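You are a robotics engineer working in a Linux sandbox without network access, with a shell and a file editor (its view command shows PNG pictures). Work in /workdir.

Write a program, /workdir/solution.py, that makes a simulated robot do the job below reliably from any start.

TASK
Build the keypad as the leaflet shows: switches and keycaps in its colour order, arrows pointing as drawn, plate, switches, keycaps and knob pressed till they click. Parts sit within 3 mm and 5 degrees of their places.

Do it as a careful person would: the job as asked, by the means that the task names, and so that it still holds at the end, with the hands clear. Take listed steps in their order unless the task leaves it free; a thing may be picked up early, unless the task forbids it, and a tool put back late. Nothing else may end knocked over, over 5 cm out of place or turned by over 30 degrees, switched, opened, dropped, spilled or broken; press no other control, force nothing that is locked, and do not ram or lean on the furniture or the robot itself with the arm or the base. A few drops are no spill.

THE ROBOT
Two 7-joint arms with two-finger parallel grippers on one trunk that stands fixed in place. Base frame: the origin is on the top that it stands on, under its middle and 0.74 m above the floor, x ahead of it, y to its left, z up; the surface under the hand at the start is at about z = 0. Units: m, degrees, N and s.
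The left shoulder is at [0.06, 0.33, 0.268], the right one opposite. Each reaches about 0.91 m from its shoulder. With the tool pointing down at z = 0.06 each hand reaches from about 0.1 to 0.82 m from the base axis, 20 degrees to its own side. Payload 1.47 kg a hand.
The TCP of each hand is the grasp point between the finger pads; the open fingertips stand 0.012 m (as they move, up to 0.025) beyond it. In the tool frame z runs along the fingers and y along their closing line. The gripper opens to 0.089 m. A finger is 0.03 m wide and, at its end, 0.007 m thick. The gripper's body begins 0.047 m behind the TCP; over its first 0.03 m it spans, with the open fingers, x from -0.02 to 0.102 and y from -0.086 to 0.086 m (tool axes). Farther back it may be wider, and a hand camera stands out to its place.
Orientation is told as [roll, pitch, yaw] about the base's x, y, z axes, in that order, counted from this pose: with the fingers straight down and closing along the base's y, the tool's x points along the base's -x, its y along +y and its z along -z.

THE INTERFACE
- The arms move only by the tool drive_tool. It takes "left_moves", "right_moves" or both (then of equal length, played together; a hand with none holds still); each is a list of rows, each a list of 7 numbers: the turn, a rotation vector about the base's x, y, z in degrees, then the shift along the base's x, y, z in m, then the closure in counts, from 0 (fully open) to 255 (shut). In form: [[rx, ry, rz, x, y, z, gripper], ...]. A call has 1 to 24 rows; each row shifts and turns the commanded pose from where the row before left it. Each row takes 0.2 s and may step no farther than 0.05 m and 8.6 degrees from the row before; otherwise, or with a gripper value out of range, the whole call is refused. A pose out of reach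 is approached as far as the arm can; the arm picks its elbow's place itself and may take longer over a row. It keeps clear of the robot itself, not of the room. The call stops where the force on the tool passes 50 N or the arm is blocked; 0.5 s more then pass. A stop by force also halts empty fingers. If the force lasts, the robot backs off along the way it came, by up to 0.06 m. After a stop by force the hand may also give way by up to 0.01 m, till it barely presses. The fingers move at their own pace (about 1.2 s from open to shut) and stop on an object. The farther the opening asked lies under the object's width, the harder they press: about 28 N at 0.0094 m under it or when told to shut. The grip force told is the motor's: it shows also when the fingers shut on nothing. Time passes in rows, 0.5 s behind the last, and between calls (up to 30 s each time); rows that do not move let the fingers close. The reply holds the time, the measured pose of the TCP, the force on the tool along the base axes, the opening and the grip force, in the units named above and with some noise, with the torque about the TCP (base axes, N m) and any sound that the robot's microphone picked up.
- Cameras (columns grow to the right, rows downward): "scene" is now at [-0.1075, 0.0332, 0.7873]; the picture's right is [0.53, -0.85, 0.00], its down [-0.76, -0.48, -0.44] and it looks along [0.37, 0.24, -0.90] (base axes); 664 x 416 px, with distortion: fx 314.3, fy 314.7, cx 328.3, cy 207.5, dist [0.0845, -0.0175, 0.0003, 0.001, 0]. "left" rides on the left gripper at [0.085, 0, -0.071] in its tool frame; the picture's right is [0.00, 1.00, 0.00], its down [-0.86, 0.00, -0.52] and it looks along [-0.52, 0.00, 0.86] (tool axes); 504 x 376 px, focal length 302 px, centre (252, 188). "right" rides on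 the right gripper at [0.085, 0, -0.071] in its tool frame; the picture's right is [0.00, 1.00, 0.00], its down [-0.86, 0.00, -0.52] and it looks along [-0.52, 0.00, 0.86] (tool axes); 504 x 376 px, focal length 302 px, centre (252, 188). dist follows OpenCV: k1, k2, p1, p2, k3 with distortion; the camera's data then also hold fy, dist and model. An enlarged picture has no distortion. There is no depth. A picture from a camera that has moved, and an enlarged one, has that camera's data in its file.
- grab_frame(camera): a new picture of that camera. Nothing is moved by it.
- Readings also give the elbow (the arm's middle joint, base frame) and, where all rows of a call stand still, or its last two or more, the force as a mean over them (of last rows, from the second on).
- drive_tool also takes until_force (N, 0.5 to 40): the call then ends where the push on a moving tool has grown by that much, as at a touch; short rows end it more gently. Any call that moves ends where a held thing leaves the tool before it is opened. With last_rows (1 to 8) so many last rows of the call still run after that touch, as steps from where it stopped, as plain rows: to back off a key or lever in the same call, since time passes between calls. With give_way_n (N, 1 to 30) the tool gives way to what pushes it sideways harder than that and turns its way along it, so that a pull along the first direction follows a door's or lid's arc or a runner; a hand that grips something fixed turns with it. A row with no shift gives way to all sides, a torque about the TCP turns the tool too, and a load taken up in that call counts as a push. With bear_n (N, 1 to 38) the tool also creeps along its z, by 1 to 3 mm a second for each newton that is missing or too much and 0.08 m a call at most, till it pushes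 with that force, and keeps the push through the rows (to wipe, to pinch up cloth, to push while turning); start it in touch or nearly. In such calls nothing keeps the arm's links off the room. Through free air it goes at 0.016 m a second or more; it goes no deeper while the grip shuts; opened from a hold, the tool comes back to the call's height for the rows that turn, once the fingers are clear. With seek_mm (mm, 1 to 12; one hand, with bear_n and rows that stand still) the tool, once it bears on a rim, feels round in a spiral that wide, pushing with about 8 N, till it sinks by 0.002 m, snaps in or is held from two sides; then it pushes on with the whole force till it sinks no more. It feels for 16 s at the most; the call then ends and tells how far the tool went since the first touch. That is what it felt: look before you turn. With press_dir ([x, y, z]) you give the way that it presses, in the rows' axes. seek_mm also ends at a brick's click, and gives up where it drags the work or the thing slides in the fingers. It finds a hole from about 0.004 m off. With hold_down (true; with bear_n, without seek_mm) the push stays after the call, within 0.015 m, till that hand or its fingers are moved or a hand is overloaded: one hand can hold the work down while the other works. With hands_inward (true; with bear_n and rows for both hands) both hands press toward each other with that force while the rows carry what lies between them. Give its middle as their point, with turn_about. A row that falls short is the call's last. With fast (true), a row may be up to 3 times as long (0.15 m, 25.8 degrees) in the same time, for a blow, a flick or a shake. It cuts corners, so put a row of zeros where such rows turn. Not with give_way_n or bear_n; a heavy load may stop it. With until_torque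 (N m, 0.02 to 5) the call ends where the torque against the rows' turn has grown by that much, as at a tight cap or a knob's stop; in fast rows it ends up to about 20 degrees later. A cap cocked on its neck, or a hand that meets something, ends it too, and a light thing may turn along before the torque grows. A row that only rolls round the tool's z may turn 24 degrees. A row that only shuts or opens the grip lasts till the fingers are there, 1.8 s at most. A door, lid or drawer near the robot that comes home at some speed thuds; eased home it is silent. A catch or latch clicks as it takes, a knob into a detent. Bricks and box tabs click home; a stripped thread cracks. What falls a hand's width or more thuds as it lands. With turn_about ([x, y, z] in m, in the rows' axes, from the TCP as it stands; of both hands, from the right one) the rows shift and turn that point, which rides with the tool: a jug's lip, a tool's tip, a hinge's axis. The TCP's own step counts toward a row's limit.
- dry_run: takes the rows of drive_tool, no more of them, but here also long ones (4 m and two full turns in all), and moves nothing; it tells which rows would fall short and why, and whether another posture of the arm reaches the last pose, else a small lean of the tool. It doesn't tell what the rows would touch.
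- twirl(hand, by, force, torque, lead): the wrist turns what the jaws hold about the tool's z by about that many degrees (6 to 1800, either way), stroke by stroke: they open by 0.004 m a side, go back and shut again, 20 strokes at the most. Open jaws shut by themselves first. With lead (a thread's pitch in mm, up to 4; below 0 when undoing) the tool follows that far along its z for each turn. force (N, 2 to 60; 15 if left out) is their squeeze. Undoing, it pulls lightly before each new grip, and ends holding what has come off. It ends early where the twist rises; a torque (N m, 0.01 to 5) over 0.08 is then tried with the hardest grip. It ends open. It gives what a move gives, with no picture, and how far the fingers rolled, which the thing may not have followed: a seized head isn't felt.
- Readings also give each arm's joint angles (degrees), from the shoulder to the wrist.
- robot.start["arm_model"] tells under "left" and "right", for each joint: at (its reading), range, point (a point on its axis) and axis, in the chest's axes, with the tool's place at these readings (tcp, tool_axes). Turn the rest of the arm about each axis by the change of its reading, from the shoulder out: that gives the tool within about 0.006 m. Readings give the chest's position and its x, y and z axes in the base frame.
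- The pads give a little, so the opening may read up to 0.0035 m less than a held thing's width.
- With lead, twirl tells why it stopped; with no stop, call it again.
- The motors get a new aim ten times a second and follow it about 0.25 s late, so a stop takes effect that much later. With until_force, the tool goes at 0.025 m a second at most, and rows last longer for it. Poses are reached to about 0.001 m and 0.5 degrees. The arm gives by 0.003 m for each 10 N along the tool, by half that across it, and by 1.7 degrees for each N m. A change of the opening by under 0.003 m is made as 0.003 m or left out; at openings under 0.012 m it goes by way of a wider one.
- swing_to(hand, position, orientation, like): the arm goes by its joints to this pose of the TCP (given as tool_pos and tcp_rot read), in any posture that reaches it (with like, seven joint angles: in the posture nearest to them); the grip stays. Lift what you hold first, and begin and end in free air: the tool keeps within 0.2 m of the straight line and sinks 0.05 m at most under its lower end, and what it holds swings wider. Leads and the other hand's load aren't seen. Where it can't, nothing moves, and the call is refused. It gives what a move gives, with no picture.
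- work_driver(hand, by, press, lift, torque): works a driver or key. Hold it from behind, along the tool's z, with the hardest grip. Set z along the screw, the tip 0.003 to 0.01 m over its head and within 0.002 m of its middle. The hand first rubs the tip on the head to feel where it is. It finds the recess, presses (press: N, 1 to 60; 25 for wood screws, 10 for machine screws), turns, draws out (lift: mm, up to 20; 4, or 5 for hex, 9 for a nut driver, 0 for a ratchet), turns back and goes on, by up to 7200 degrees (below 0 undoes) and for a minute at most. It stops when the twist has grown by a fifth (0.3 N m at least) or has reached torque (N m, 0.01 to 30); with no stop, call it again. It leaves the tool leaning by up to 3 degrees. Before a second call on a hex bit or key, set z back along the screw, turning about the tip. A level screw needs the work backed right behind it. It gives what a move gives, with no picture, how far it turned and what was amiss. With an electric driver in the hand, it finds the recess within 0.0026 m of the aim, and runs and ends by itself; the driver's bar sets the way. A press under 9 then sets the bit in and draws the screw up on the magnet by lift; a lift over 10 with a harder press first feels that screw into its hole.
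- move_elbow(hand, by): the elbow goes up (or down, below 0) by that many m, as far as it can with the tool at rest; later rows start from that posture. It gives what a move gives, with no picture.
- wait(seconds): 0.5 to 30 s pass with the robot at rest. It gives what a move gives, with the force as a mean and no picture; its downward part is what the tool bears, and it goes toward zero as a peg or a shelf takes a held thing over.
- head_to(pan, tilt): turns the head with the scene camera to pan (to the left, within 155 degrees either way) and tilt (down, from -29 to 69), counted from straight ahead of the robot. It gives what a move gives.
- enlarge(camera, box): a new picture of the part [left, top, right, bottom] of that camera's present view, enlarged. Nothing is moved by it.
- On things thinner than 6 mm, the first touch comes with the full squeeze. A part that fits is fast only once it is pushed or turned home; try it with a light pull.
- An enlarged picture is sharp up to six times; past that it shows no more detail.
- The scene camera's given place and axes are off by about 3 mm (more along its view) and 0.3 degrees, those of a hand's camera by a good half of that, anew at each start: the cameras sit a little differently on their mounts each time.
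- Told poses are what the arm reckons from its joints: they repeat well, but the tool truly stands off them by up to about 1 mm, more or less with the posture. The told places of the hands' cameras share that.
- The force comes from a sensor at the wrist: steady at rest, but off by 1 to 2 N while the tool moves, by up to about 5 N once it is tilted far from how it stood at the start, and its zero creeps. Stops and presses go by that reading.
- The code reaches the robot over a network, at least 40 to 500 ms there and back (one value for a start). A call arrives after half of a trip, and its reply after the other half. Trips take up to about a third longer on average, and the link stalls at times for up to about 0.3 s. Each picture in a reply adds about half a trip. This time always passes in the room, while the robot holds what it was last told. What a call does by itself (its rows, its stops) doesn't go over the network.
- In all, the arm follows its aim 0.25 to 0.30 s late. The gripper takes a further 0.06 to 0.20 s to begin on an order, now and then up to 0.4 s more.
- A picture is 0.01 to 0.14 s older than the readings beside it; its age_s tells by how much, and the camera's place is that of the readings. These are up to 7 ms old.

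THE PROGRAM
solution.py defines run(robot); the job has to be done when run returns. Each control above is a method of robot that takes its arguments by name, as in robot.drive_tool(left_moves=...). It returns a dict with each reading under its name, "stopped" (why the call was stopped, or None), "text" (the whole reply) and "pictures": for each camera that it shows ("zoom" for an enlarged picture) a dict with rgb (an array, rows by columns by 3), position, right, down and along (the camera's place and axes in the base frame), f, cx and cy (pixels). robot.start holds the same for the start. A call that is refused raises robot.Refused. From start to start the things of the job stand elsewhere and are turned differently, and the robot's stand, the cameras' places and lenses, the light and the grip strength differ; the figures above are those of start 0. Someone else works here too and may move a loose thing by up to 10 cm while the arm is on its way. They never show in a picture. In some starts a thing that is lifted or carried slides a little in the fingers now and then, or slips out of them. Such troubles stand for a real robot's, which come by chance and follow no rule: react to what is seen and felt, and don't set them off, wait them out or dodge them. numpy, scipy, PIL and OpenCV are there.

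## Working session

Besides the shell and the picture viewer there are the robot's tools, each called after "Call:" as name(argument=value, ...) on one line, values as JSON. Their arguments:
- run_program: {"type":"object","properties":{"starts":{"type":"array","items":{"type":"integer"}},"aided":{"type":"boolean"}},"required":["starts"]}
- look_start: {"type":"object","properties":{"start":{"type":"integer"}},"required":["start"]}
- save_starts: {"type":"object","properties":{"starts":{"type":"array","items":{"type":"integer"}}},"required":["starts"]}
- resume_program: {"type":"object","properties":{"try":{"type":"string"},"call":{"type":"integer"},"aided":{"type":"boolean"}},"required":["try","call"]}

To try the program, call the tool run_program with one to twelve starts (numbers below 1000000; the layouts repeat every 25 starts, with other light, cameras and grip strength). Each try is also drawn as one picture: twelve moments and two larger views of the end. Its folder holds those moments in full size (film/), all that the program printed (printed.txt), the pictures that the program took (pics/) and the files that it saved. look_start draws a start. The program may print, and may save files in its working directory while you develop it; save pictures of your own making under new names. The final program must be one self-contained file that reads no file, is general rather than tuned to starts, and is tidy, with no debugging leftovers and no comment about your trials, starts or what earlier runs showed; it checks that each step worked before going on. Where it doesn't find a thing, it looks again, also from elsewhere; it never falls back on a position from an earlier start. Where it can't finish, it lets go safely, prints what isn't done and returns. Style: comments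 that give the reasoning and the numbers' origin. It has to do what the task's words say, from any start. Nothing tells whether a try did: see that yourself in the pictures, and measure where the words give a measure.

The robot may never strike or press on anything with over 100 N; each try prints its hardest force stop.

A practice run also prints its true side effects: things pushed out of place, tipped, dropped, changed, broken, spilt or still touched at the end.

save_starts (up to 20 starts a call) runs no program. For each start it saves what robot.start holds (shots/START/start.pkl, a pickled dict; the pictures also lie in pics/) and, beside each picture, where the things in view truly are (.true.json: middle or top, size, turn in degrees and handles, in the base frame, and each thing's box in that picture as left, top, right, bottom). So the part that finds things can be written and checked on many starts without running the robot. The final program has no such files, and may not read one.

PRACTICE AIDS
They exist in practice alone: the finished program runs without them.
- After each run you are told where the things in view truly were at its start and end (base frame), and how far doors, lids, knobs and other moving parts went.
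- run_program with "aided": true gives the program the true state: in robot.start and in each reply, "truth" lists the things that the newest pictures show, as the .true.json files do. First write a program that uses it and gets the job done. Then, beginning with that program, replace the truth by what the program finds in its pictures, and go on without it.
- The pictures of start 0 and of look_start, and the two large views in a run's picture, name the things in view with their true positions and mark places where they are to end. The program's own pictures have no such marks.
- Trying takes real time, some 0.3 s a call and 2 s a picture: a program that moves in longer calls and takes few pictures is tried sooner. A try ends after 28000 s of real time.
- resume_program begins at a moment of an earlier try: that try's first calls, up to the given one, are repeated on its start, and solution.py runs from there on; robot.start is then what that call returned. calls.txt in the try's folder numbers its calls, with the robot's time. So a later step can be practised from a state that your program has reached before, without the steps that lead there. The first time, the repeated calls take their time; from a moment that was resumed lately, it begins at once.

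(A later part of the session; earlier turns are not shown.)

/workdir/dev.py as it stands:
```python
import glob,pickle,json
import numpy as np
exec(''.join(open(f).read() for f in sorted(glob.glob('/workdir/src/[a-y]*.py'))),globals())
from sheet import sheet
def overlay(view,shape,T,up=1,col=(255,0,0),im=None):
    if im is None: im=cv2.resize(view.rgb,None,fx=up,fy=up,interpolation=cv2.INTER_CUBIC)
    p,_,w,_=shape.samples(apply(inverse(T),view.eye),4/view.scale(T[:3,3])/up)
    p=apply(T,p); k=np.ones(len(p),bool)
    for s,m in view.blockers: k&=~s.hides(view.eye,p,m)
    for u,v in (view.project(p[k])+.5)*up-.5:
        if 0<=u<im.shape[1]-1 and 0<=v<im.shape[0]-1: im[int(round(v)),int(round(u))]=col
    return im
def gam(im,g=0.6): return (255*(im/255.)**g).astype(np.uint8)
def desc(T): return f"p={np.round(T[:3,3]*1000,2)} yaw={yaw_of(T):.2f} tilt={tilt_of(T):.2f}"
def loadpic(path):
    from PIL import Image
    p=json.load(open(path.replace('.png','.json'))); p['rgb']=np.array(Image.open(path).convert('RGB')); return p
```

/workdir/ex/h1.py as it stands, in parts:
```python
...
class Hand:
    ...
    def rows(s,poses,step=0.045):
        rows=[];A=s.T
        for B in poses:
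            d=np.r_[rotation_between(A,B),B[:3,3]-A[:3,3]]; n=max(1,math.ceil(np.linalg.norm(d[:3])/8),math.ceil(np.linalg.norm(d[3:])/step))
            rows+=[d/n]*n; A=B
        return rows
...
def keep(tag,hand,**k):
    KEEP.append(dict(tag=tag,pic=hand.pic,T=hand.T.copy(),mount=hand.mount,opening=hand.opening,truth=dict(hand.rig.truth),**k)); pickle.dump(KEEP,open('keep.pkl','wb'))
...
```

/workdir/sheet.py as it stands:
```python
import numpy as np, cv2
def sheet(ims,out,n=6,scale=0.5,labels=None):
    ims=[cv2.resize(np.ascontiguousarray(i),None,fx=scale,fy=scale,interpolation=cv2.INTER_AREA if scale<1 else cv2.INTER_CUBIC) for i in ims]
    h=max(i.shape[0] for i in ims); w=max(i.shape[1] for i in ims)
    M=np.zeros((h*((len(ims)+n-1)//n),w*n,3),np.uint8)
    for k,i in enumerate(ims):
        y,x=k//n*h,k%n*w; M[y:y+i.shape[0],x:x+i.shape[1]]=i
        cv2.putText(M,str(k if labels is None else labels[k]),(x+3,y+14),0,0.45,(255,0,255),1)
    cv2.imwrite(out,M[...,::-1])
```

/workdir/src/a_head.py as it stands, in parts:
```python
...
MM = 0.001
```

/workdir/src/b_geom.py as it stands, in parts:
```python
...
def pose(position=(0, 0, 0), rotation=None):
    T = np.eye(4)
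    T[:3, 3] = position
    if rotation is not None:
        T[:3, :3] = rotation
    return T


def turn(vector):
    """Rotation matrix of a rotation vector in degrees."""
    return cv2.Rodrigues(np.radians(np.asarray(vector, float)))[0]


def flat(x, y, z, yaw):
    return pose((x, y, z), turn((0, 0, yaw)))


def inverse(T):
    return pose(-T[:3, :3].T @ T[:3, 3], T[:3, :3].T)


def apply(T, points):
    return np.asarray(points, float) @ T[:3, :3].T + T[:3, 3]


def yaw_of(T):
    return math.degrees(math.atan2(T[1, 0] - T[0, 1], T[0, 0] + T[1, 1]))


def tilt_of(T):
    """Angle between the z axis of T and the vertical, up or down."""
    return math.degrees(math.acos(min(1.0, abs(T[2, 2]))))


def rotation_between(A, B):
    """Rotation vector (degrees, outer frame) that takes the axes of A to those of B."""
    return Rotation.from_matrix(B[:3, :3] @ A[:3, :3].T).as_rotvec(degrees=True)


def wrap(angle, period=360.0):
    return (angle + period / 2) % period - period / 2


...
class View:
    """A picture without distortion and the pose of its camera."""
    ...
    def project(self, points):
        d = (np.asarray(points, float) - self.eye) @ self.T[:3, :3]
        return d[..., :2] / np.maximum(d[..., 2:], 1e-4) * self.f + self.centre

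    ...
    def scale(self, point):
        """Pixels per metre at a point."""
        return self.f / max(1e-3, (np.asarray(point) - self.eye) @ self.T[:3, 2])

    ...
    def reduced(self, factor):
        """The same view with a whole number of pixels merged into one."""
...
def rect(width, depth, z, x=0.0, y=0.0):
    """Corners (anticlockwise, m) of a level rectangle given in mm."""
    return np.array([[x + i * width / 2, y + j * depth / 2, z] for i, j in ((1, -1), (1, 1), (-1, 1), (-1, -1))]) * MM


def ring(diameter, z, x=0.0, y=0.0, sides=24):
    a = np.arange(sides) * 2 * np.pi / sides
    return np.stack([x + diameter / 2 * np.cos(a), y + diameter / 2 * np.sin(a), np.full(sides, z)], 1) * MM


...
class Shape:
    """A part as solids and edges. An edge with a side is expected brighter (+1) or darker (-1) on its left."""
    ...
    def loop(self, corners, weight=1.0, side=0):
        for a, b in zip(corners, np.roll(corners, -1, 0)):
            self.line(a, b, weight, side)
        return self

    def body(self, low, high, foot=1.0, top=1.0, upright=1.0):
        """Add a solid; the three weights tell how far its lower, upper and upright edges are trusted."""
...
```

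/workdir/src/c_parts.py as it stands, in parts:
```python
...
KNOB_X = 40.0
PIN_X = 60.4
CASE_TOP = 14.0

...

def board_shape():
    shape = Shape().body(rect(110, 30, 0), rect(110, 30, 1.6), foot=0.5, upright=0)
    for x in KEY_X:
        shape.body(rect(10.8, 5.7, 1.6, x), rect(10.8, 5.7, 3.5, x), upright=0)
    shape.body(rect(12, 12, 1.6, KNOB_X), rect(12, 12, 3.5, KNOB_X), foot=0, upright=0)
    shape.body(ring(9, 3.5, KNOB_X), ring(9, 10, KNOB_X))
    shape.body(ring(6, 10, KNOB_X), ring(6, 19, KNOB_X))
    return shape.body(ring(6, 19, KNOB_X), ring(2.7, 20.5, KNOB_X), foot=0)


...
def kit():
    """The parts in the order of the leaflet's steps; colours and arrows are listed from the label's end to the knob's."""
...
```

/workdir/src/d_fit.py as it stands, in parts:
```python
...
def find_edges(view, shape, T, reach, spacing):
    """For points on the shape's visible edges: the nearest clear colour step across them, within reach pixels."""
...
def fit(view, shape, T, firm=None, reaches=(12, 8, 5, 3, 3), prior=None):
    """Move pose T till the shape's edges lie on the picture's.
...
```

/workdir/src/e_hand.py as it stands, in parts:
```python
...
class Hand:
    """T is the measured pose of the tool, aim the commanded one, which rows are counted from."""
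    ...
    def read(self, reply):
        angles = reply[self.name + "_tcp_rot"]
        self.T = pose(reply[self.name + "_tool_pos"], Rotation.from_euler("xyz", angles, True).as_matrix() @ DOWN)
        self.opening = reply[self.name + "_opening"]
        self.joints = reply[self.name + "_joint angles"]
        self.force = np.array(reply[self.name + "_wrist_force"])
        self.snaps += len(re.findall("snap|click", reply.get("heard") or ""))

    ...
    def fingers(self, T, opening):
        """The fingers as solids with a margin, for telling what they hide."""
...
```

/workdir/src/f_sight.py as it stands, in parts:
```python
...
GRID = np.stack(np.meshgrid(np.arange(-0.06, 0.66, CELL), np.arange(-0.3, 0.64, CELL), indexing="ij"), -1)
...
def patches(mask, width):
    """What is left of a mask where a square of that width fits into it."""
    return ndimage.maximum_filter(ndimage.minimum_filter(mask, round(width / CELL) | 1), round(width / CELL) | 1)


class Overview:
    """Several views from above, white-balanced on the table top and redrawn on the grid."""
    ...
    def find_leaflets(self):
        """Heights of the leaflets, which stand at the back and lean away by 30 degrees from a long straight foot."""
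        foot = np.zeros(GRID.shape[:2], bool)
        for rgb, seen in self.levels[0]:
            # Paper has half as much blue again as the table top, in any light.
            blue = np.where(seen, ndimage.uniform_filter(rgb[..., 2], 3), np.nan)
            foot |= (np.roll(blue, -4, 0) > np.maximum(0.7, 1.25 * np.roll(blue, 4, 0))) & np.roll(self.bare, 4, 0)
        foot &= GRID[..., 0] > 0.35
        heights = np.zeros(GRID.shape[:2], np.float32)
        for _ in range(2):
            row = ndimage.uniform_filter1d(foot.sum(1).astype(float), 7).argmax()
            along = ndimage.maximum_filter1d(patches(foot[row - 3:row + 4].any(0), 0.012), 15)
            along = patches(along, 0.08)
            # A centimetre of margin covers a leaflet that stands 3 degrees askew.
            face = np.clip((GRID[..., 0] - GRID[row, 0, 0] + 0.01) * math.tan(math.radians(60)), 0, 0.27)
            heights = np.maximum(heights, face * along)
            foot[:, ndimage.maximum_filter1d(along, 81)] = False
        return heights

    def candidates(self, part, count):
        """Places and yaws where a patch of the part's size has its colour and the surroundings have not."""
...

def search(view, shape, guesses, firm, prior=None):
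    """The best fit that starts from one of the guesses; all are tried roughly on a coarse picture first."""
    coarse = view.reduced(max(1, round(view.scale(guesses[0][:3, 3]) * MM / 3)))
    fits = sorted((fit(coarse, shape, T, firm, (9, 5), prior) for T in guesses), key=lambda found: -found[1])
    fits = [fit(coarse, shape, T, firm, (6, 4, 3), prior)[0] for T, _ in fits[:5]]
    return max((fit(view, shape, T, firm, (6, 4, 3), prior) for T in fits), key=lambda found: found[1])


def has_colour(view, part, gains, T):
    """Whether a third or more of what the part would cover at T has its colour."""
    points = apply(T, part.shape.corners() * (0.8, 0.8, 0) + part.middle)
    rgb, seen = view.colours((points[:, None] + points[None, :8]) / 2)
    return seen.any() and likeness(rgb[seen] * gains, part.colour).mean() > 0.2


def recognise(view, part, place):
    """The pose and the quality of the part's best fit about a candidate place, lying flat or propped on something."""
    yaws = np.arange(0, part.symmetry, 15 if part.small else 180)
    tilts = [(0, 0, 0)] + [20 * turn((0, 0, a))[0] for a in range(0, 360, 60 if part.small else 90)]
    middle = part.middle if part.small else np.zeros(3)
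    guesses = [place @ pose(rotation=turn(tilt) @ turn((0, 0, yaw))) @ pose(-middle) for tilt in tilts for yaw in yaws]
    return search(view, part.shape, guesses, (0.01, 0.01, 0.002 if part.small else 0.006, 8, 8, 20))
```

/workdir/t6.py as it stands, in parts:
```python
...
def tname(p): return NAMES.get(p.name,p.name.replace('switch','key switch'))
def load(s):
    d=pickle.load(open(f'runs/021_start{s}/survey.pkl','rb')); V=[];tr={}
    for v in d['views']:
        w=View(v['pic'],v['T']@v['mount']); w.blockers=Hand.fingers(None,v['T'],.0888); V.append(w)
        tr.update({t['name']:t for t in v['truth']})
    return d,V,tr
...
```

View /workdir/v/a.png

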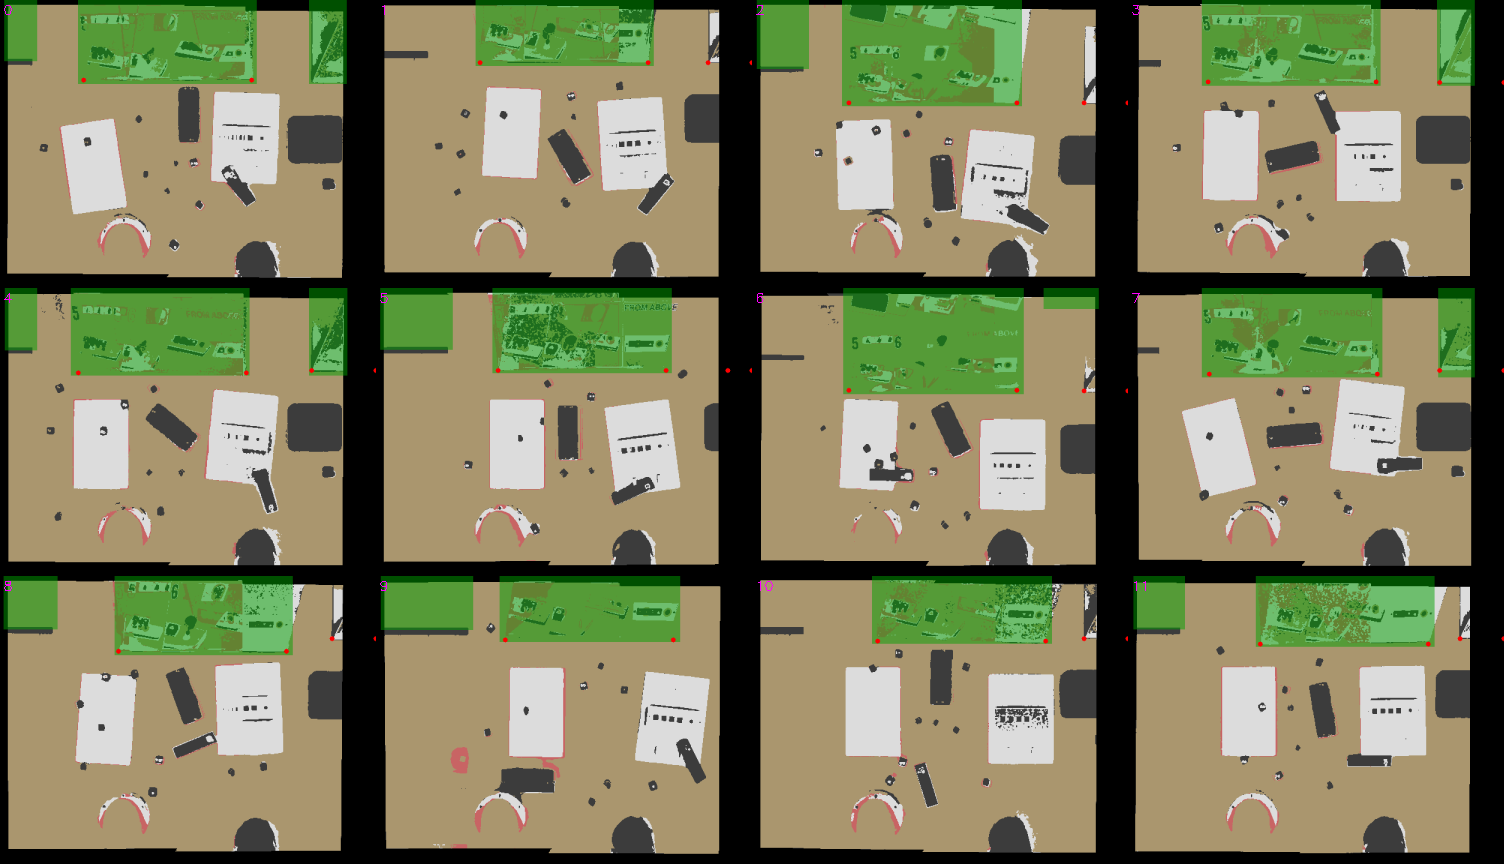

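```bash
cd /workdir && python3 - <<'E'
s=open('src/f_sight.py').read()
s=s.replace('''            foot[:, ndimage.maximum_filter1d(along, 81)] = False
''','''            # The next job's leaflet stands to the right of this one.
            foot[:, max(0, along.argmax() - 20):] = False
''').replace('''        foot &= GRID[..., 0] > 0.35
''','''        foot &= np.abs(GRID[..., 0] - 0.47) < 0.11
''').replace("along = patches(along, 0.08)","along = patches(along, 0.05)")
open('src/f_sight.py','w').write(s)
E
cat > t8.py <<'E'
from t6 import *
from multiprocessing import Pool
cv2.setNumThreads(1)
def job(s):
    d,V,tr=load(s); O=Overview(V); K=kit(); rows=[]
    for p in K:
        t=tr[tname(p)]; c=min(O.candidates(p,4),key=lambda c:np.linalg.norm(c[0][:2,3]-t['centre'][:2]))[0]
        for v in d['views']:
            for tt,pic,T in v['zooms']:
                if tt['name']!=t['name']: continue
                z=View(pic,T); z.blockers=Hand.fingers(None,v['T'],.0888); t0=time.time()
                F,q=recognise(z,p,c); dt=time.time()-t0
                e=(apply(F,p.middle)-t['centre'])/MM
                other=''
                if p.name in('yellow switch','knob'):
                    o=[k for k in K if k.name in('yellow switch','knob') and k is not p][0]; other=f'other {recognise(z,o,c)[1]:.2f}'
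                cols=[k.name for k in K if k.kind==p.kind and has_colour(z,k,O.gains,F)]
                rows.append((s,p.name,q,e,wrap(yaw_of(F)-t['yaw'],p.symmetry),tilt_of(F),t['tilt'],dt,other,cols))
    return rows
if __name__=='__main__':
    R=sum(Pool(2).map(job,range(12)),[])
    for r in R:
        s,n,q,e,dy,ti,tt,dt,o,cols=r
        if q<.68 or np.hypot(*e[:2])>2.5 or (abs(dy)>3 and n!='knob') or abs(ti-tt)>5 or cols!=[n]: print(s,n,f'{q:.2f}',np.round(e,1),f'dy {dy:.1f} tilt {ti:.0f}/{tt}',o,cols)
    for n in dict.fromkeys(r[1] for r in R):
        x=[r for r in R if r[1]==n]; e=np.array([r[3] for r in x])
        print(n,len(x),'q',np.round(np.percentile([r[2] for r in x],[0,50]),2),'e',np.round(e.mean(0),1),np.round(e.std(0),1),'t',round(np.mean([r[7] for r in x]),2),max(r[8] for r in x))
E
time python3 t8.py
```

```text
0 case 0.78 [  1.1  -3.8 -12.8] dy 0.8 tilt 13/0  ['case']
0 blue switch 0.63 [ 0.5 -0.   1.8] dy -2.4 tilt 37/0  ['blue switch']
0 knob 0.70 [0.7 0.5 0.9] dy -2.6 tilt 7/0 other 0.28 ['knob']
1 brown switch 0.88 [ 2.8 -0.5  2.2] dy -0.3 tilt 1/0  ['brown switch']
2 case 0.77 [ -3.3  -5.4 -13.9] dy -0.2 tilt 19/0  ['case']
2 board 0.67 [2.6 4.4 3.6] dy 1.1 tilt 5/7  ['board']
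3 green keycap 0.86 [-2.3 -1.9  1.4] dy 0.1 tilt 21/21  ['green keycap']
3 purple keycap 0.93 [-1.1 -2.7  1.1] dy 0.1 tilt 0/0  ['purple keycap']
4 red switch 0.90 [2.8 1.2 1.7] dy -0.5 tilt 0/0  ['red switch']
4 yellow switch 0.54 [-1.9 -0.3  1.7] dy 6.5 tilt 22/0 other 0.37 ['yellow switch']
6 case 0.69 [-0.8 -2.7  1.3] dy -0.3 tilt 15/0  ['case']
7 purple keycap 0.91 [2.9 1.3 2. ] dy 0.1 tilt 0/0  ['purple keycap']
8 brown switch 0.60 [ 1.3 -0.1 -2.3] dy -0.4 tilt 10/0  ['brown switch']
9 case 0.51 [-0.   1.3  4. ] dy 0.9 tilt 18/0  ['case']
9 board 0.87 [1.8 1.9 2.1] dy 0.9 tilt 10/10  ['board']
9 red switch 0.95 [3.5 3.1 1.2] dy -0.5 tilt 1/0  ['red switch']
9 brown switch 0.70 [ 1.5  1.5 -2.4] dy 0.2 tilt 9/0  ['brown switch']
9 yellow switch 0.90 [0.5 2.7 0.5] dy -0.7 tilt 1/0 other 0.39 ['yellow switch']
9 teal keycap 0.91 [1.3 2.6 1.6] dy -0.1 tilt 1/0  ['teal keycap']
9 knob 0.83 [2.7 2.6 1. ] dy 0.3 tilt 3/0 other 0.29 ['knob']
10 case 0.70 [ 0.  -1.2  4.4] dy 0.2 tilt 13/0  ['case']
10 knob 0.62 [ 0.7 -1.   0.5] dy 1.6 tilt 9/0 other 0.32 ['knob']
11 brown switch 0.90 [2.1 2.7 2.6] dy 0.5 tilt 0/0  ['brown switch']
11 yellow switch 0.57 [0.5 2.5 1.1] dy 3.5 tilt 36/0 other 0.42 ['yellow switch']
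11 purple keycap 0.86 [1.7 2.1 1.5] dy -0.2 tilt 1/0  ['purple keycap']
11 knob 0.75 [1.1 0.6 0.4] dy -4.9 tilt 9/0 other 0.31 ['knob']
case 12 q [0.51 0.83] e [-0.3 -0.8 -0.3] [1.2 2.1 5.9] t 0.11 
board 12 q [0.67 0.86] e [0.2 0.7 0.2] [1.2 1.4 2.5] t 0.13 
plate 12 q [0.9  0.99] e [-0.1  0.1 -0.1] [0.7 0.7 0.4] t 0.08 
red switch 12 q [0.75 0.89] e [0.6 0.6 2. ] [1.4 1.1 1.5] t 0.1 
blue switch 13 q [0.63 0.83] e [0.1 0.1 0.8] [0.9 0.9 2.5] t 0.1 
brown switch 12 q [0.6  0.87] e [1.1 0.7 0.3] [1.  0.8 2. ] t 0.1 
yellow switch 12 q [0.54 0.92] e [0.4 1.  1.2] [1.  1.  1.1] t 0.1 other 0.54
green keycap 12 q [0.77 0.85] e [ 0.1 -0.1  1.1] [1.3 0.9 1.3] t 0.29 
orange keycap 12 q [0.86 0.9 ] e [-0.3 -0.   1.3] [0.8 1.  0.8] t 0.09 
purple keycap 12 q [0.85 0.9 ] e [0.2 0.2 1.7] [1.2 1.2 0.7] t 0.29 
teal keycap 12 q [0.88 0.9 ] e [0.5 0.3 1.3] [0.7 1.  1.3] t 0.29 
knob 13 q [0.62 0.78] e [0.1 0.6 0.1] [1.1 0.9 0.7] t 0.04 other 0.32
real	0m26.684s
user	0m49.878s
sys	0m2.419s
```

```bash
cd /workdir && ls runs/008_start0 runs/013_start8; cat cal3.py | head -60; cat > t9.py <<'E'
from dev import *
K=pickle.load(open('runs/013_start8/keep.pkl','rb'))
print([k['tag'] for k in K])
ims=[]
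for k in K:
    if k['tag'] in('case','board in','plate in'):
        ims.append(cv2.resize(gam(k['pic']['rgb']),None,fx=1.5,fy=1.5,interpolation=cv2.INTER_CUBIC))
d=pickle.load(open('runs/021_start0/survey.pkl','rb'))
for v in d['views']:
    for t,p,T in v['zooms']:
        if 'case' in t['name']: ims.append(cv2.resize(gam(p['rgb']),None,fx=1.5,fy=1.5,interpolation=cv2.INTER_CUBIC))
sheet(ims[:4],'v/a.png',2,1)
E
python3 t9.py
```

```text
runs/008_start0:
calls.txt
film
film.png
geo.pkl
pics
printed.txt
solution.py

runs/013_start8:
calls.txt
film
film.png
keep.pkl
log.txt
pics
printed.txt
solution.py
from cal2 import *
def topview(v,T,z,W=150,H=70,s=6):
    x,y=np.meshgrid((np.arange(W*s)+.5)/s-W/2,H/2-(np.arange(H*s)+.5)/s)
    P=apply(T,np.stack([x,y,np.full_like(x,z)],-1)*MM); uv=v.project(P).astype(np.float32)
    im=gam(cv2.remap(v.rgb,uv,None,cv2.INTER_CUBIC))
    for k in range(-70,71,10):
        cv2.line(im,(int((k+W/2)*s),0),(int((k+W/2)*s),12),(255,0,0)); cv2.putText(im,str(k),(int((k+W/2)*s)-8,24),0,.35,(255,0,0))
        cv2.line(im,(0,int((H/2-k)*s)),(12,int((H/2-k)*s)),(255,0,0))
    return im
if __name__=='__main__':
    def plate(P):
        s=Shape(); s.body(rect(130,P['w'],0),rect(130,P['w'],P['t']),foot=.5)
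        for k in range(4): s.loop(rect(P['h'],P['h'],P['t'],P['k0']+k*P['pitch'],P['ky']),1,-1)
        s.loop(ring(P['d'],P['t'],P['ex'],P['ey']),1,-1)
        for x in (-1,1): s.loop(ring(P['pd'],P['t'],x*P['px'],P['py']),1,-1)
        return s
    P=dict(w=50,t=5,h=14,k0=-46,pitch=19,ky=0,d=10,ex=39,ey=0,pd=4,px=60,py=0)
    V=[View(D[i]['pic']) for i in [6,14,21,29]]
    Ts=[grid_init(v,plate(P),T_of(D[6]['truth']))[0] for v in V]
    P,sh=bundle(plate,P,list(P),V,Ts,firm=FL)
    ims=[gam(overlay(V[0],sh,Ts[0],1.8))[150:570]]
    def case(P):
        s=Shape(); s.body(rect(P['l0'],P['w0'],0),rect(P['l0'],P['w0'],P['z1']),top=.5)
        s.body(rect(P['l1'],P['w1'],P['z1']),rect(P['l1'],P['w1'],P['z2']),foot=0)
        s.loop(rect(P['rl'],P['rw'],P['z2']))
        for x in(-1,1):
            s.body(ring(P['pd'],P['z2'],x*P['px']),ring(P['pd'],P['z3'],x*P['px']),top=0)
            s.body(ring(P['pd'],P['z3'],x*P['px']),ring(P['pd2'],P['z4'],x*P['px']),foot=0)
        return s
    P=dict(l0=132,w0=50,z1=10,l1=130,w1=50,z2=15,rl=113,rw=33,pd=4,px=60,z3=19,pd2=2,z4=21)
    V=[View(D[i]['pic']) for i in [0,8,1,9,24]]+[View(loadpic('runs/006_start0/pics/007_zoom.png'))]
    Ts=[grid_init(v,case(P),T_of(D[0]['truth']))[0] for v in V]
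    P,sh=bundle(case,P,[k for k in P if k not in('w0',)],V,Ts,firm=FL)
    ims+=[gam(overlay(V[i],sh,Ts[i],1.8),.45)[a:a+420] for i,a in ((1,50),(2,50),(3,100))]
    bd=Shape().body(rect(110,30,0),rect(110,30,1.6))
    v=View(D[15]['pic']); t=D[15]['truth']; best=None
    for ry in (-8,-10,-12):
      for rx in(-5,0,5):
        r=grid_init(v,bd,flat(.193,.045,.010,38)@pose(rotation=turn((rx,ry,0))),rng=3)
        r=fit(v,bd,r[0])
        if best is None or r[1]>best[1]: best=r
    print(desc(best[0]),best[1]); pickle.dump(best[0],open('bd.pkl','wb'))
    ims+=[topview(v,best[0],1.6),topview(V[1],Ts[1],P['z2'])]
    sheet(ims,'v/b.png',2,.85)
['case', 'keypad board', 'board held', 'board in', 'switch plate', 'plate held', 'plate in', 'red key switch', 'switch held', 'switch in', 'purple keycap', 'cap held', 'cap in', 'volume knob', 'knob held', 'knob in']
```

View /workdir/v/a.png

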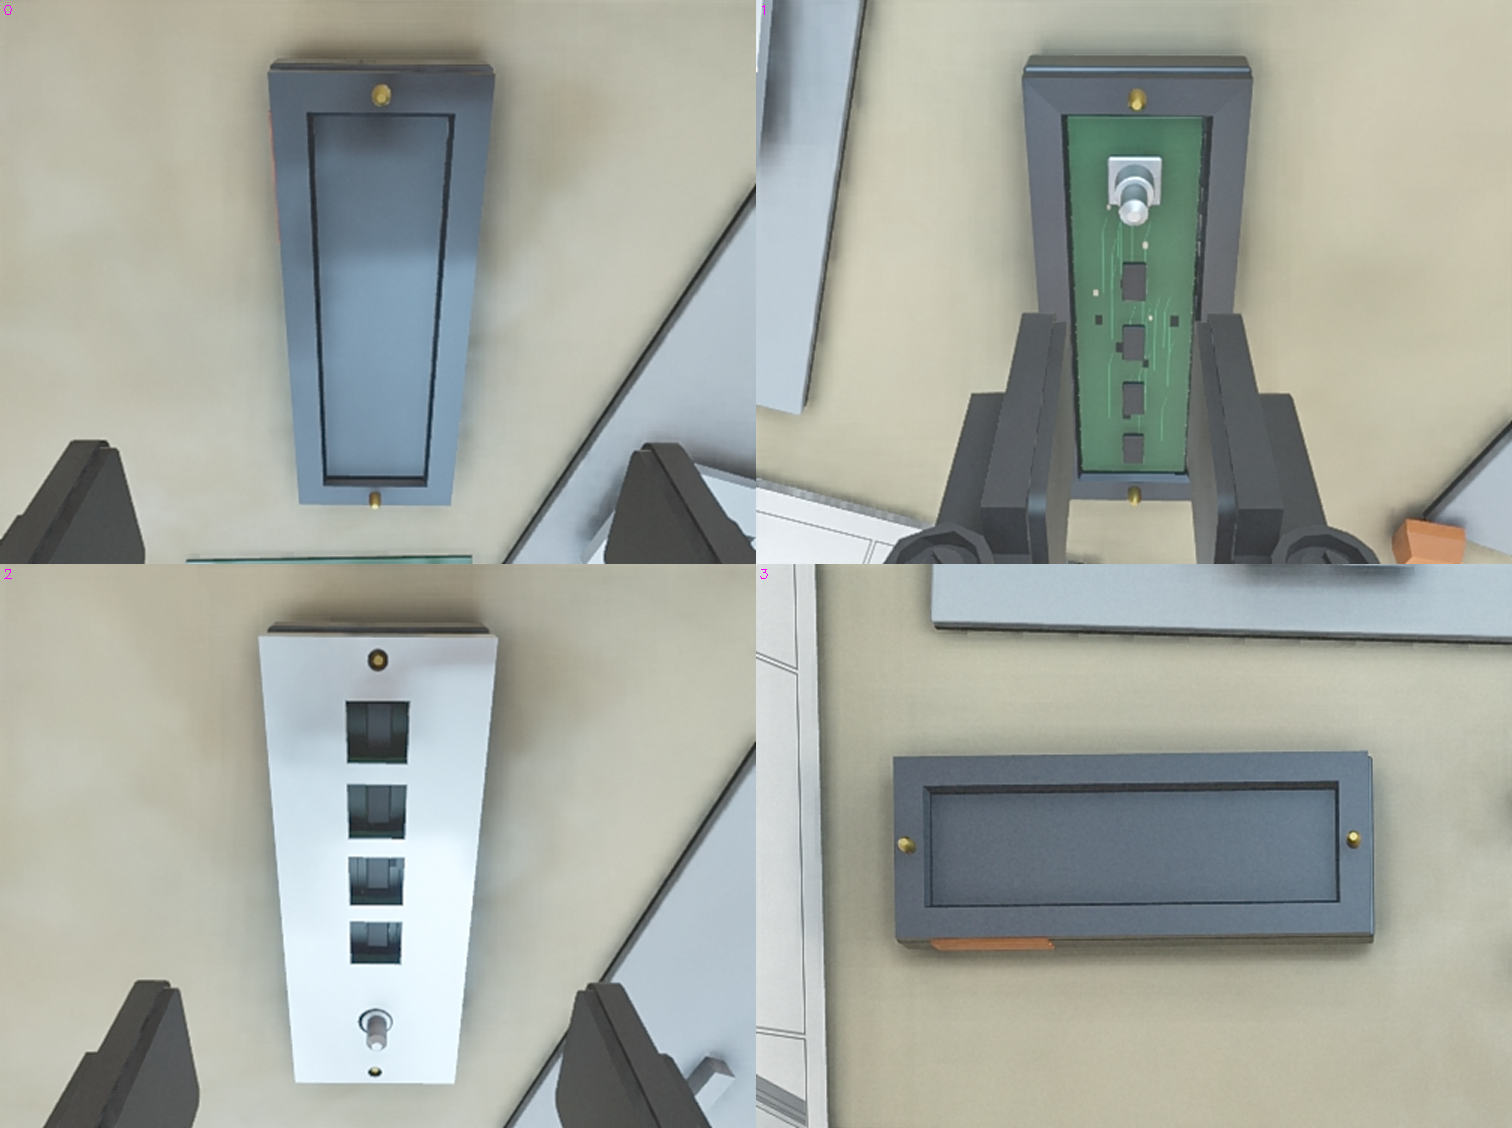

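```bash
cd /workdir && sed -n 1,60p cal2.py; sed -n 1,40p cal1.py
```

```text
from cal1 import *
import cal1
np.set_printoptions(suppress=True)
src=open('cal1.py').read().split("if __name__")[0].replace("np.diag([1,1,1,1e-2,1e-2,1e-1])","np.diag([1,1,1,3e5,3e5,1e-1])").replace("Ts[i],q=fit(v,sh,Ts[i],reaches=(reach,),firm=firm)","Ts[i],q=fit(v,sh,Ts[i],reaches=(reach,),firm=firm,prior=flat(*Ts[i][:3,3],yaw_of(Ts[i])) if firm else None)")
exec(src)
FL=(1,1,1,.1,.1,90)
if __name__=='__main__':
    def sw(P):
        s=Shape()
        s.body(rect(P['lw0'],P['lw0'],0),rect(P['lw'],P['lw'],P['z1']),top=0)
        s.body(rect(P['fw'],P['fw'],P['z1']),rect(P['fw'],P['fw'],P['z2']),top=0.3)
        s.body(rect(P['uw'],P['uw'],P['z2']),rect(P['uw2'],P['uw2'],P['z3']),foot=0.3)
        s.body(rect(P['sw'],P['sw'],P['z3']),rect(P['sw'],P['sw'],P['z4']),top=.3)
        s.body(rect(P['sw'],P['sw'],P['z4']),rect(P['tw'],P['tw'],P['z5']),foot=0)
        return s
    P=dict(lw0=13.6,lw=13.6,z1=4.9,fw=15.6,z2=5.7,uw=14.8,uw2=14.2,z3=11,sw=4.1,z4=13.5,tw=2.7,z5=14.7)
    ids=[2,3,10,11,17,18]; V=[View(D[i]['pic']) for i in ids]+[View(loadpic('runs/006_start0/pics/011_zoom.png'))]
    Ts=[grid_init(v,sw(P),T_of(D[2]['truth']))[0] for v in V]
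    P,sh=bundle(sw,P,[k for k in P if k not in('fw',)],V,Ts,firm=FL)
    ims=[gam(overlay(v,sh,T,2))[100:652,250:800] for v,T in zip(V,Ts)]
    def cap(P):
        s=Shape()
        s.body(rect(P['bw'],P['bw'],0),rect(18,18,P['z1']),top=.5)
        s.body(rect(18,18,P['z1']),rect(P['tw'],P['tw'],P['z2']),foot=0)
        s.loop(np.array([[0,P['tip'],P['z3']],[-P['hw'],-P['base'],P['z3']],[P['hw'],-P['base'],P['z3']]])*MM,1,1)
        return s
    P=dict(bw=18,z1=3,tw=14.4,z2=11,z3=11.3,tip=3.7,base=3.7,hw=4.3)
    ids=[4,5,12,13,19,20,27,28]; V=[View(D[i]['pic']) for i in ids]
    Ts=[grid_init(v,cap(P),T_of(D[4]['truth']))[0] for v in V]
    P,sh=bundle(cap,P,list(P),V,Ts,firm=FL)
    ims2=[gam(overlay(v,sh,T,2))[100:652,280:830] for v,T in zip(V,Ts)]
    def knob(P):
        s=Shape()
        s.body(ring(P['d0'],0),ring(P['d0'],P['z1']),top=0)
        s.body(ring(20,P['z1']),ring(20,P['z2']),foot=0,top=.5)
        s.body(ring(20,P['z2']),ring(P['d2'],P['z3']),foot=0,top=.5)
        return s
    P=dict(d0=19.8,z1=8,z2=14.5,d2=19,z3=15)
    V=[View(D[i]['pic']) for i in [7,32]]+[View(loadpic('runs/006_start0/pics/016_zoom.png'))]
    Ts=[grid_init(v,knob(P),T_of(D[7]['truth']))[0] for v in V]
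    P,sh=bundle(knob,P,['d0','z2','d2','z3'],V,Ts,firm=(1,1,1,.1,.1,1))
    ims3=[gam(overlay(v,sh,T,1.5))[:552,100:650] for v,T in zip(V,Ts)]
    sheet([ims[3],ims2[3],ims3[0]],'v/a.png',3,1)
from dev import *
from scipy.optimize import least_squares
D=pickle.load(open('runs/008_start0/geo.pkl','rb'))
def grid_init(v,shape,T,rng=4,yaws=(0,),**kw):
    best=None
    for dy in yaws:
      for dx in np.arange(-rng,rng+.1,1.5):
        for dy2 in np.arange(-rng,rng+.1,1.5):
            T0=pose((dx*MM,dy2*MM,0))@T@flat(0,0,0,dy)
            r=fit(v,shape,T0,firm=(.003,.003,.002,1,1,3),**kw)
            if best is None or r[1]>best[1]: best=r
    return best
def bundle(make,P,free,views,Ts,iters=(8,6,4,3,3,3),firm=None):
    P=dict(P)
    for reach in iters:
        sh=make(P); A=[];bb=[]
        for i,v in enumerate(views):
            Ts[i],q=fit(v,sh,Ts[i],reaches=(reach,),firm=firm)
        H=np.eye(len(free))*0.5; g=np.zeros(len(free))
        for v,T in zip(views,Ts):
            pts,pix,n,off,w,tr=find_edges(v,sh,T,reach,5)
            loc=apply(inverse(T),pts)
            # tie each sample to its edge
            def alledges(s):
                e=list(s.edges)
                for so,_ in s.rounds: e+= [np.r_[a,b,1,0] for a,b in zip(so.low,so.high)]
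                return np.array(e)
            E=alledges(sh); a=E[:,:3]; d=E[:,3:6]-a
            t=np.clip(np.einsum('ijk,jk->ij',loc[:,None]-a,d)/np.sum(d*d,1),0,1)
            k=np.linalg.norm(a+t[...,None]*d-loc[:,None],axis=2).argmin(1); t=t[np.arange(len(k)),k][:,None]
            cols=[]
            for f in free:
                Q=dict(P); Q[f]+=0.01; E2=alledges(make(Q)); p2=E2[k,:3]*(1-t)+E2[k,3:6]*t
                cols.append(np.sum((v.project(apply(T,p2))-pix)*n,1)/0.01)
            Jp=np.array(cols).T
            dd=(pts-v.eye)@v.T[:3,:3]
            gr=np.c_[n,-np.sum(n*dd[:,:2],1)/dd[:,2]]*(v.f/dd[:,2:])@v.T[:3,:3].T
            J=np.c_[gr,np.cross(pts-T[:3,3],gr)]
            ww=w*tr/(1+(off/(0.5*reach))**2)**2
            Hxx=J.T@(J*ww[:,None])+np.diag([1,1,1,1e-2,1e-2,1e-1]); Hxp=J.T@(Jp*ww[:,None])
```

```bash
cd /workdir && cat > cal7.py <<'E'
from dev import *
np.set_printoptions(suppress=True)
def alledges(s):
    e=list(s.edges)
    for so,_ in s.rounds: e+=[np.r_[a,b,1,0] for a,b in zip(so.low,so.high)]
    return np.array(e)
def bundle(make,P,free,items,iters=(6,4,3,3,3,3)):
    """items: [view, T, z of the ground, sigma z]"""
    P=dict(P)
    for reach in iters:
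        sh=make(P); H=np.eye(len(free))*2.; g=np.zeros(len(free)); qs=[]
        E=alledges(sh); E2=[alledges(make({**P,f:P[f]+.01})) for f in free]
        for it in items:
            v,T,z0,sz=it; prior=flat(*T[:2,3],z0,yaw_of(T)); firm=np.array((1,1,sz,.2,.2,90))
            T,q=fit(v,sh,T,firm,(reach,reach),prior); it[1]=T; qs.append(q)
            pts,pix,n,off,w,tr=find_edges(v,sh,T,reach,7); loc=apply(inverse(T),pts)
            a=E[:,:3]; d=E[:,3:6]-a
            t=np.clip(np.einsum('ijk,jk->ij',loc[:,None]-a,d)/np.sum(d*d,1),0,1)
            k=np.linalg.norm(a+t[...,None]*d-loc[:,None],axis=2).argmin(1); t=t[np.arange(len(k)),k][:,None]
            Jp=np.array([np.sum((v.project(apply(T,e[k,:3]*(1-t)+e[k,3:6]*t))-pix)*n,1)/.01 for e in E2]).T
            dd=(pts-v.eye)@v.T[:3,:3]; gr=np.c_[n,-np.sum(n*dd[:,:2],1)/dd[:,2]]*(v.f/dd[:,2:])@v.T[:3,:3].T
            J=np.c_[gr,np.cross(pts-T[:3,3],gr)]; ww=w*tr/(1+(off/(.4*reach))**2)**2/1.5**2
            firm[3:]=np.radians(firm[3:]); drift=np.r_[prior[:3,3]-T[:3,3],np.radians(rotation_between(T,prior))]
            Hxx=J.T@(J*ww[:,None])+np.diag(firm**-2.); Hxp=J.T@(Jp*ww[:,None]); gx=J.T@(ww*off)+drift/firm**2
            K=np.linalg.solve(Hxx,Hxp); H+=Jp.T@(Jp*ww[:,None])-Hxp.T@K; g+=Jp.T@(ww*off)-K.T@gx
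        for f,d in zip(free,np.linalg.solve(H,g)): P[f]+=d
    print({k:round(float(v),2) for k,v in P.items()}); print('sd',np.round(np.sqrt(np.diag(np.linalg.inv(H))),2))
    print('q',np.round(qs,2)); print('dz',np.round([(it[1][2,3]-it[2])/MM for it in items],2))
    return P
if __name__=='__main__':
    def case(P):
        s=Shape(); s.body(rect(P['l0'],P['w0'],P['z0']),rect(P['l0'],P['w0'],P['z1']),foot=.5,top=.3,upright=.3)
        s.body(rect(P['l1'],P['w1'],P['z1']),rect(P['l1'],P['w1'],P['z2']),foot=0,upright=.3)
        s.loop(rect(P['rl'],P['rw'],P['z2']),1,-1)
        for x in(-1,1):
            s.body(ring(P['pd'],P['z2'],x*P['px']),ring(P['pd'],P['z3'],x*P['px']),top=0)
            s.body(ring(P['pd'],P['z3'],x*P['px']),ring(P['pd2'],P['z4'],x*P['px']),foot=0)
        return s
    P=dict(l0=131.7,w0=50,z0=.7,z1=10.2,l1=129.2,w1=50,z2=14.7,rl=113,rw=33.4,pd=4,px=60.4,z3=19.2,pd2=2,z4=21)
    items=[]
    def add(v,t,sz):
        T=flat(*t['centre'][:2],0,t['yaw']); G=[pose((i*MM,j*MM,0))@T for i in(-2,0,2) for j in (-2,0,2)]
        T,q=search(v,case(P),G,(.01,.01,.001,.2,.2,5),T); items.append([v,T,0,sz])
    for s in range(12):
        d=pickle.load(open(f'runs/021_start{s}/survey.pkl','rb'))
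        for v in d['views']:
            for t,p,T in v['zooms']:
                if 'case' in t['name']:
                    z=View(p,T); z.blockers=Hand.fingers(None,v['T'],.0888); add(z,t,.0007)
    D=pickle.load(open('runs/008_start0/geo.pkl','rb'))
    for i in (0,8,1,9,24): add(View(D[i]['pic']),D[0]['truth'],.0015)
    k=pickle.load(open('runs/013_start8/keep.pkl','rb'))[0]; add(View(k['pic'],k['T']@k['mount']),k['truth']['keypad case'],.0005)
    P=bundle(case,P,list(P),items)
    sheet([gam(overlay(items[i][0],case(P),items[i][1],1.5)) for i in (0,-2,-3,-4)],'v/a.png',2,1)
E
python3 cal7.py
```

```text
{'l0': 132.37, 'w0': 50.12, 'z0': 1.36, 'z1': 10.22, 'l1': 129.83, 'w1': 49.71, 'z2': 14.67, 'rl': 113.62, 'rw': 33.52, 'pd': 3.89, 'px': 60.7, 'z3': 18.05, 'pd2': 1.85, 'z4': 19.61}
sd [0.15 0.1  0.31 0.29 0.13 0.06 0.28 0.12 0.04 0.06 0.07 0.32 0.09 0.29]
q [0.91 0.94 0.9  0.95 0.91 0.95 0.92 0.97 0.92 0.89 0.89 0.92 0.9  0.87
 0.9  0.91 0.93 0.95]
dz [ 0.08  0.67 -0.49 -0.38 -0.67  0.27 -0.1   0.49  0.02 -0.01  0.54 -0.2
 -0.82 -0.35 -0.46 -0.34  0.04 -0.05]
```

View /workdir/v/a.png

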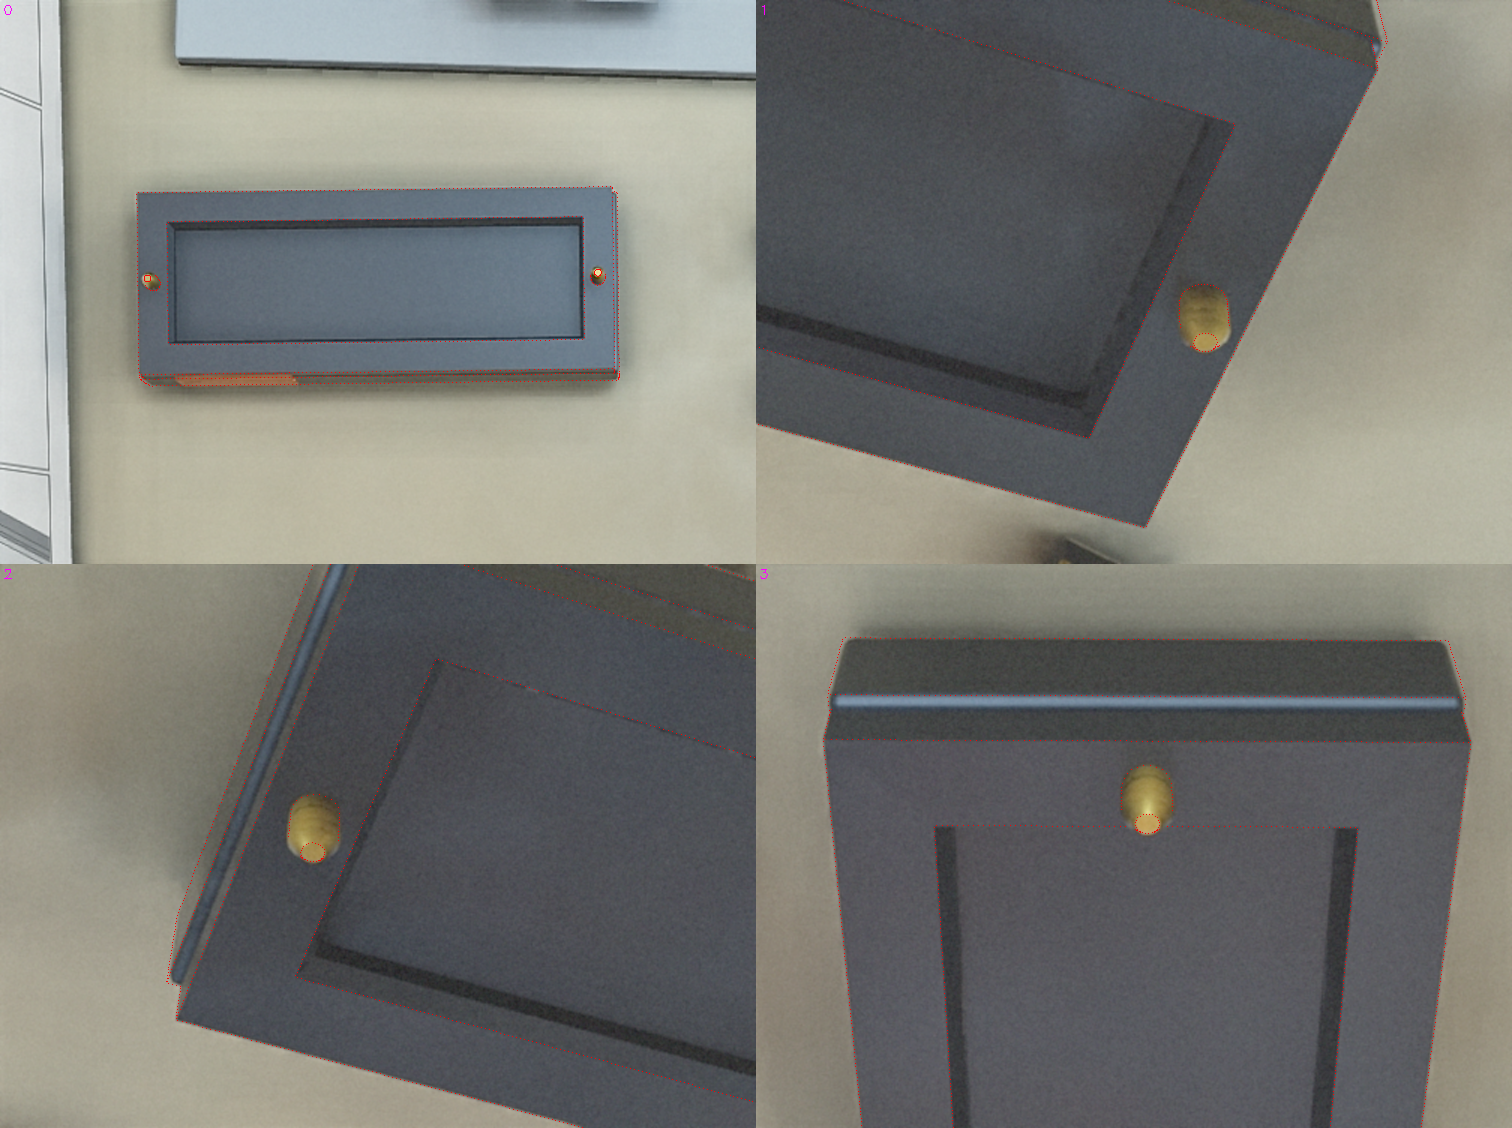

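```bash
cd /workdir && python3 - <<'E'
s=open('src/c_parts.py').read()
i=s.index('CASE_TOP = '); j=s.index('def board_shape')
s=s[:i]+'''CASE_TOP = 15.0


def case_shape():
    shape = Shape().body(rect(132.2, 50, 1.2), rect(132.2, 50, 10.4), foot=0.5, top=0.3, upright=0.3)
    shape.body(rect(129.6, 49.7, 10.4), rect(129.6, 49.7, CASE_TOP), foot=0, upright=0.3)
    shape.loop(rect(113.4, 33.5, CASE_TOP), 1, -1)
    for x in (-PIN_X, PIN_X):
        shape.body(ring(3.9, CASE_TOP, x), ring(3.9, 18.6, x), top=0)
        shape.body(ring(3.9, 18.6, x), ring(1.9, 20.3, x), foot=0)
    return shape


'''+s[j:]
s=s.replace("PIN_X = 60.4","PIN_X = 60.5")
open('src/c_parts.py','w').write(s)
s=open('src/f_sight.py').read()
i=s.index('def search('); j=s.index('def has_colour')
s=s[:i]+'''def search(view, shape, guesses, firm, prior=None):
    """The best fit that starts from one of the guesses; all are tried roughly on a coarse picture first."""
    def merit(found):
        # Most things lie flat, and a tilt gives the fit more freedom to cling to the wrong edges.
        return found[1] - 0.002 * tilt_of(found[0])

    coarse = view.reduced(max(1, round(view.scale(guesses[0][:3, 3]) * MM / 3.2)))
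    fits = sorted((fit(coarse, shape, T, firm, (12, 8, 5), prior) for T in guesses), key=merit)
    fits = [fit(coarse, shape, T, firm, (6, 4, 3), prior)[0] for T, _ in fits[-8:]]
    return max((fit(view, shape, T, firm, (6, 4, 3), prior) for T in fits), key=merit)


def shifted(T, distance):
    """T, and T moved sideways in six directions."""
    return [T] + [pose(distance * turn((0, 0, angle))[0]) @ T for angle in range(0, 360, 60)]


'''+s[j:]
i=s.index('def recognise(')
s=s[:i]+'''def recognise(view, part, place):
    """The pose and the quality of the part's best fit about a candidate place, lying flat or propped on something."""
    firm = (0.01, 0.01, 0.002 if part.small else 0.006, 8, 8, 20)
    middle = pose(-part.middle if part.small or part.kind == "case" else (0, 0, 0))
    turns = [flat(0, 0, 0, yaw) @ middle for yaw in np.arange(0, part.symmetry, 15 if part.small else 180)]
    tilts = [pose(rotation=turn(20 * turn((0, 0, angle))[0])) for angle in range(0, 360, 60 if part.small else 90)]
    level = search(view, part.shape, [T @ R for T in shifted(place, 2.5 * MM) for R in turns], firm[:3] + (1.5, 1.5, 20))
    if level[1] > 0.85:
        return level
    propped = search(view, part.shape, [place @ tilt @ R for tilt in tilts for R in turns], firm)
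    return propped if propped[1] > level[1] + 0.03 else level
'''
open('src/f_sight.py','w').write(s)
E
sed -i 's/np.hypot(\*e\[:2\])>2.5/np.hypot(*e[:2])>3.5/' t8.py; time python3 t8.py
```

```text
0 knob 0.79 [ 1.4  0.7 -2.8] dy -7.1 tilt 6/0 other 0.32 ['knob']
9 red switch 0.96 [3.3 2.9 0.6] dy -0.5 tilt 1/0  ['red switch']
9 knob 0.82 [2.8 2.8 1.2] dy 0.2 tilt 1/0 other 0.28 ['knob']
10 knob 0.63 [1.  0.5 0.4] dy -5.0 tilt 5/0 other 0.35 ['knob']
11 yellow switch 0.95 [1.7 3.1 0.9] dy -0.2 tilt 0/0 other 0.38 ['yellow switch']
11 knob 0.67 [ 1.   1.8 -0.6] dy -5.9 tilt 4/0 other 0.34 ['knob']
case 12 q [0.88 0.91] e [-0.1  0.2 -0.4] [0.9 0.9 0.7] t 0.17 
board 12 q [0.84 0.87] e [-0.2  0.2 -0.3] [1.  0.9 1.9] t 0.28 
plate 12 q [0.9  0.99] e [-0.1  0.1 -0.1] [0.7 0.7 0.4] t 0.14 
red switch 12 q [0.75 0.89] e [0.5 0.6 1.9] [1.3 1.  1.9] t 0.24 
blue switch 13 q [0.74 0.84] e [0.2 0.2 1.5] [1.  1.  2.6] t 0.29 
brown switch 12 q [0.75 0.88] e [0.9 0.5 0.9] [1.  0.8 1.4] t 0.25 
yellow switch 12 q [0.81 0.93] e [0.8 1.  1.6] [0.8 1.2 0.9] t 0.23 other 0.55
green keycap 12 q [0.78 0.85] e [-0.1 -0.1  0.4] [1.1 0.8 1. ] t 0.89 
orange keycap 12 q [0.87 0.91] e [-0.2 -0.1  0.6] [0.6 0.9 0.7] t 0.2 
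purple keycap 12 q [0.86 0.91] e [0.  0.1 0.6] [1.  1.1 0.6] t 0.58 
teal keycap 12 q [0.88 0.91] e [0.3 0.3 0.5] [0.8 0.9 0.9] t 0.59 
knob 13 q [0.63 0.79] e [-0.1  0.6 -1.2] [1.4 1.  1.2] t 0.12 other 0.35
real	0m44.148s
user	1m22.206s
sys	0m2.389s
```

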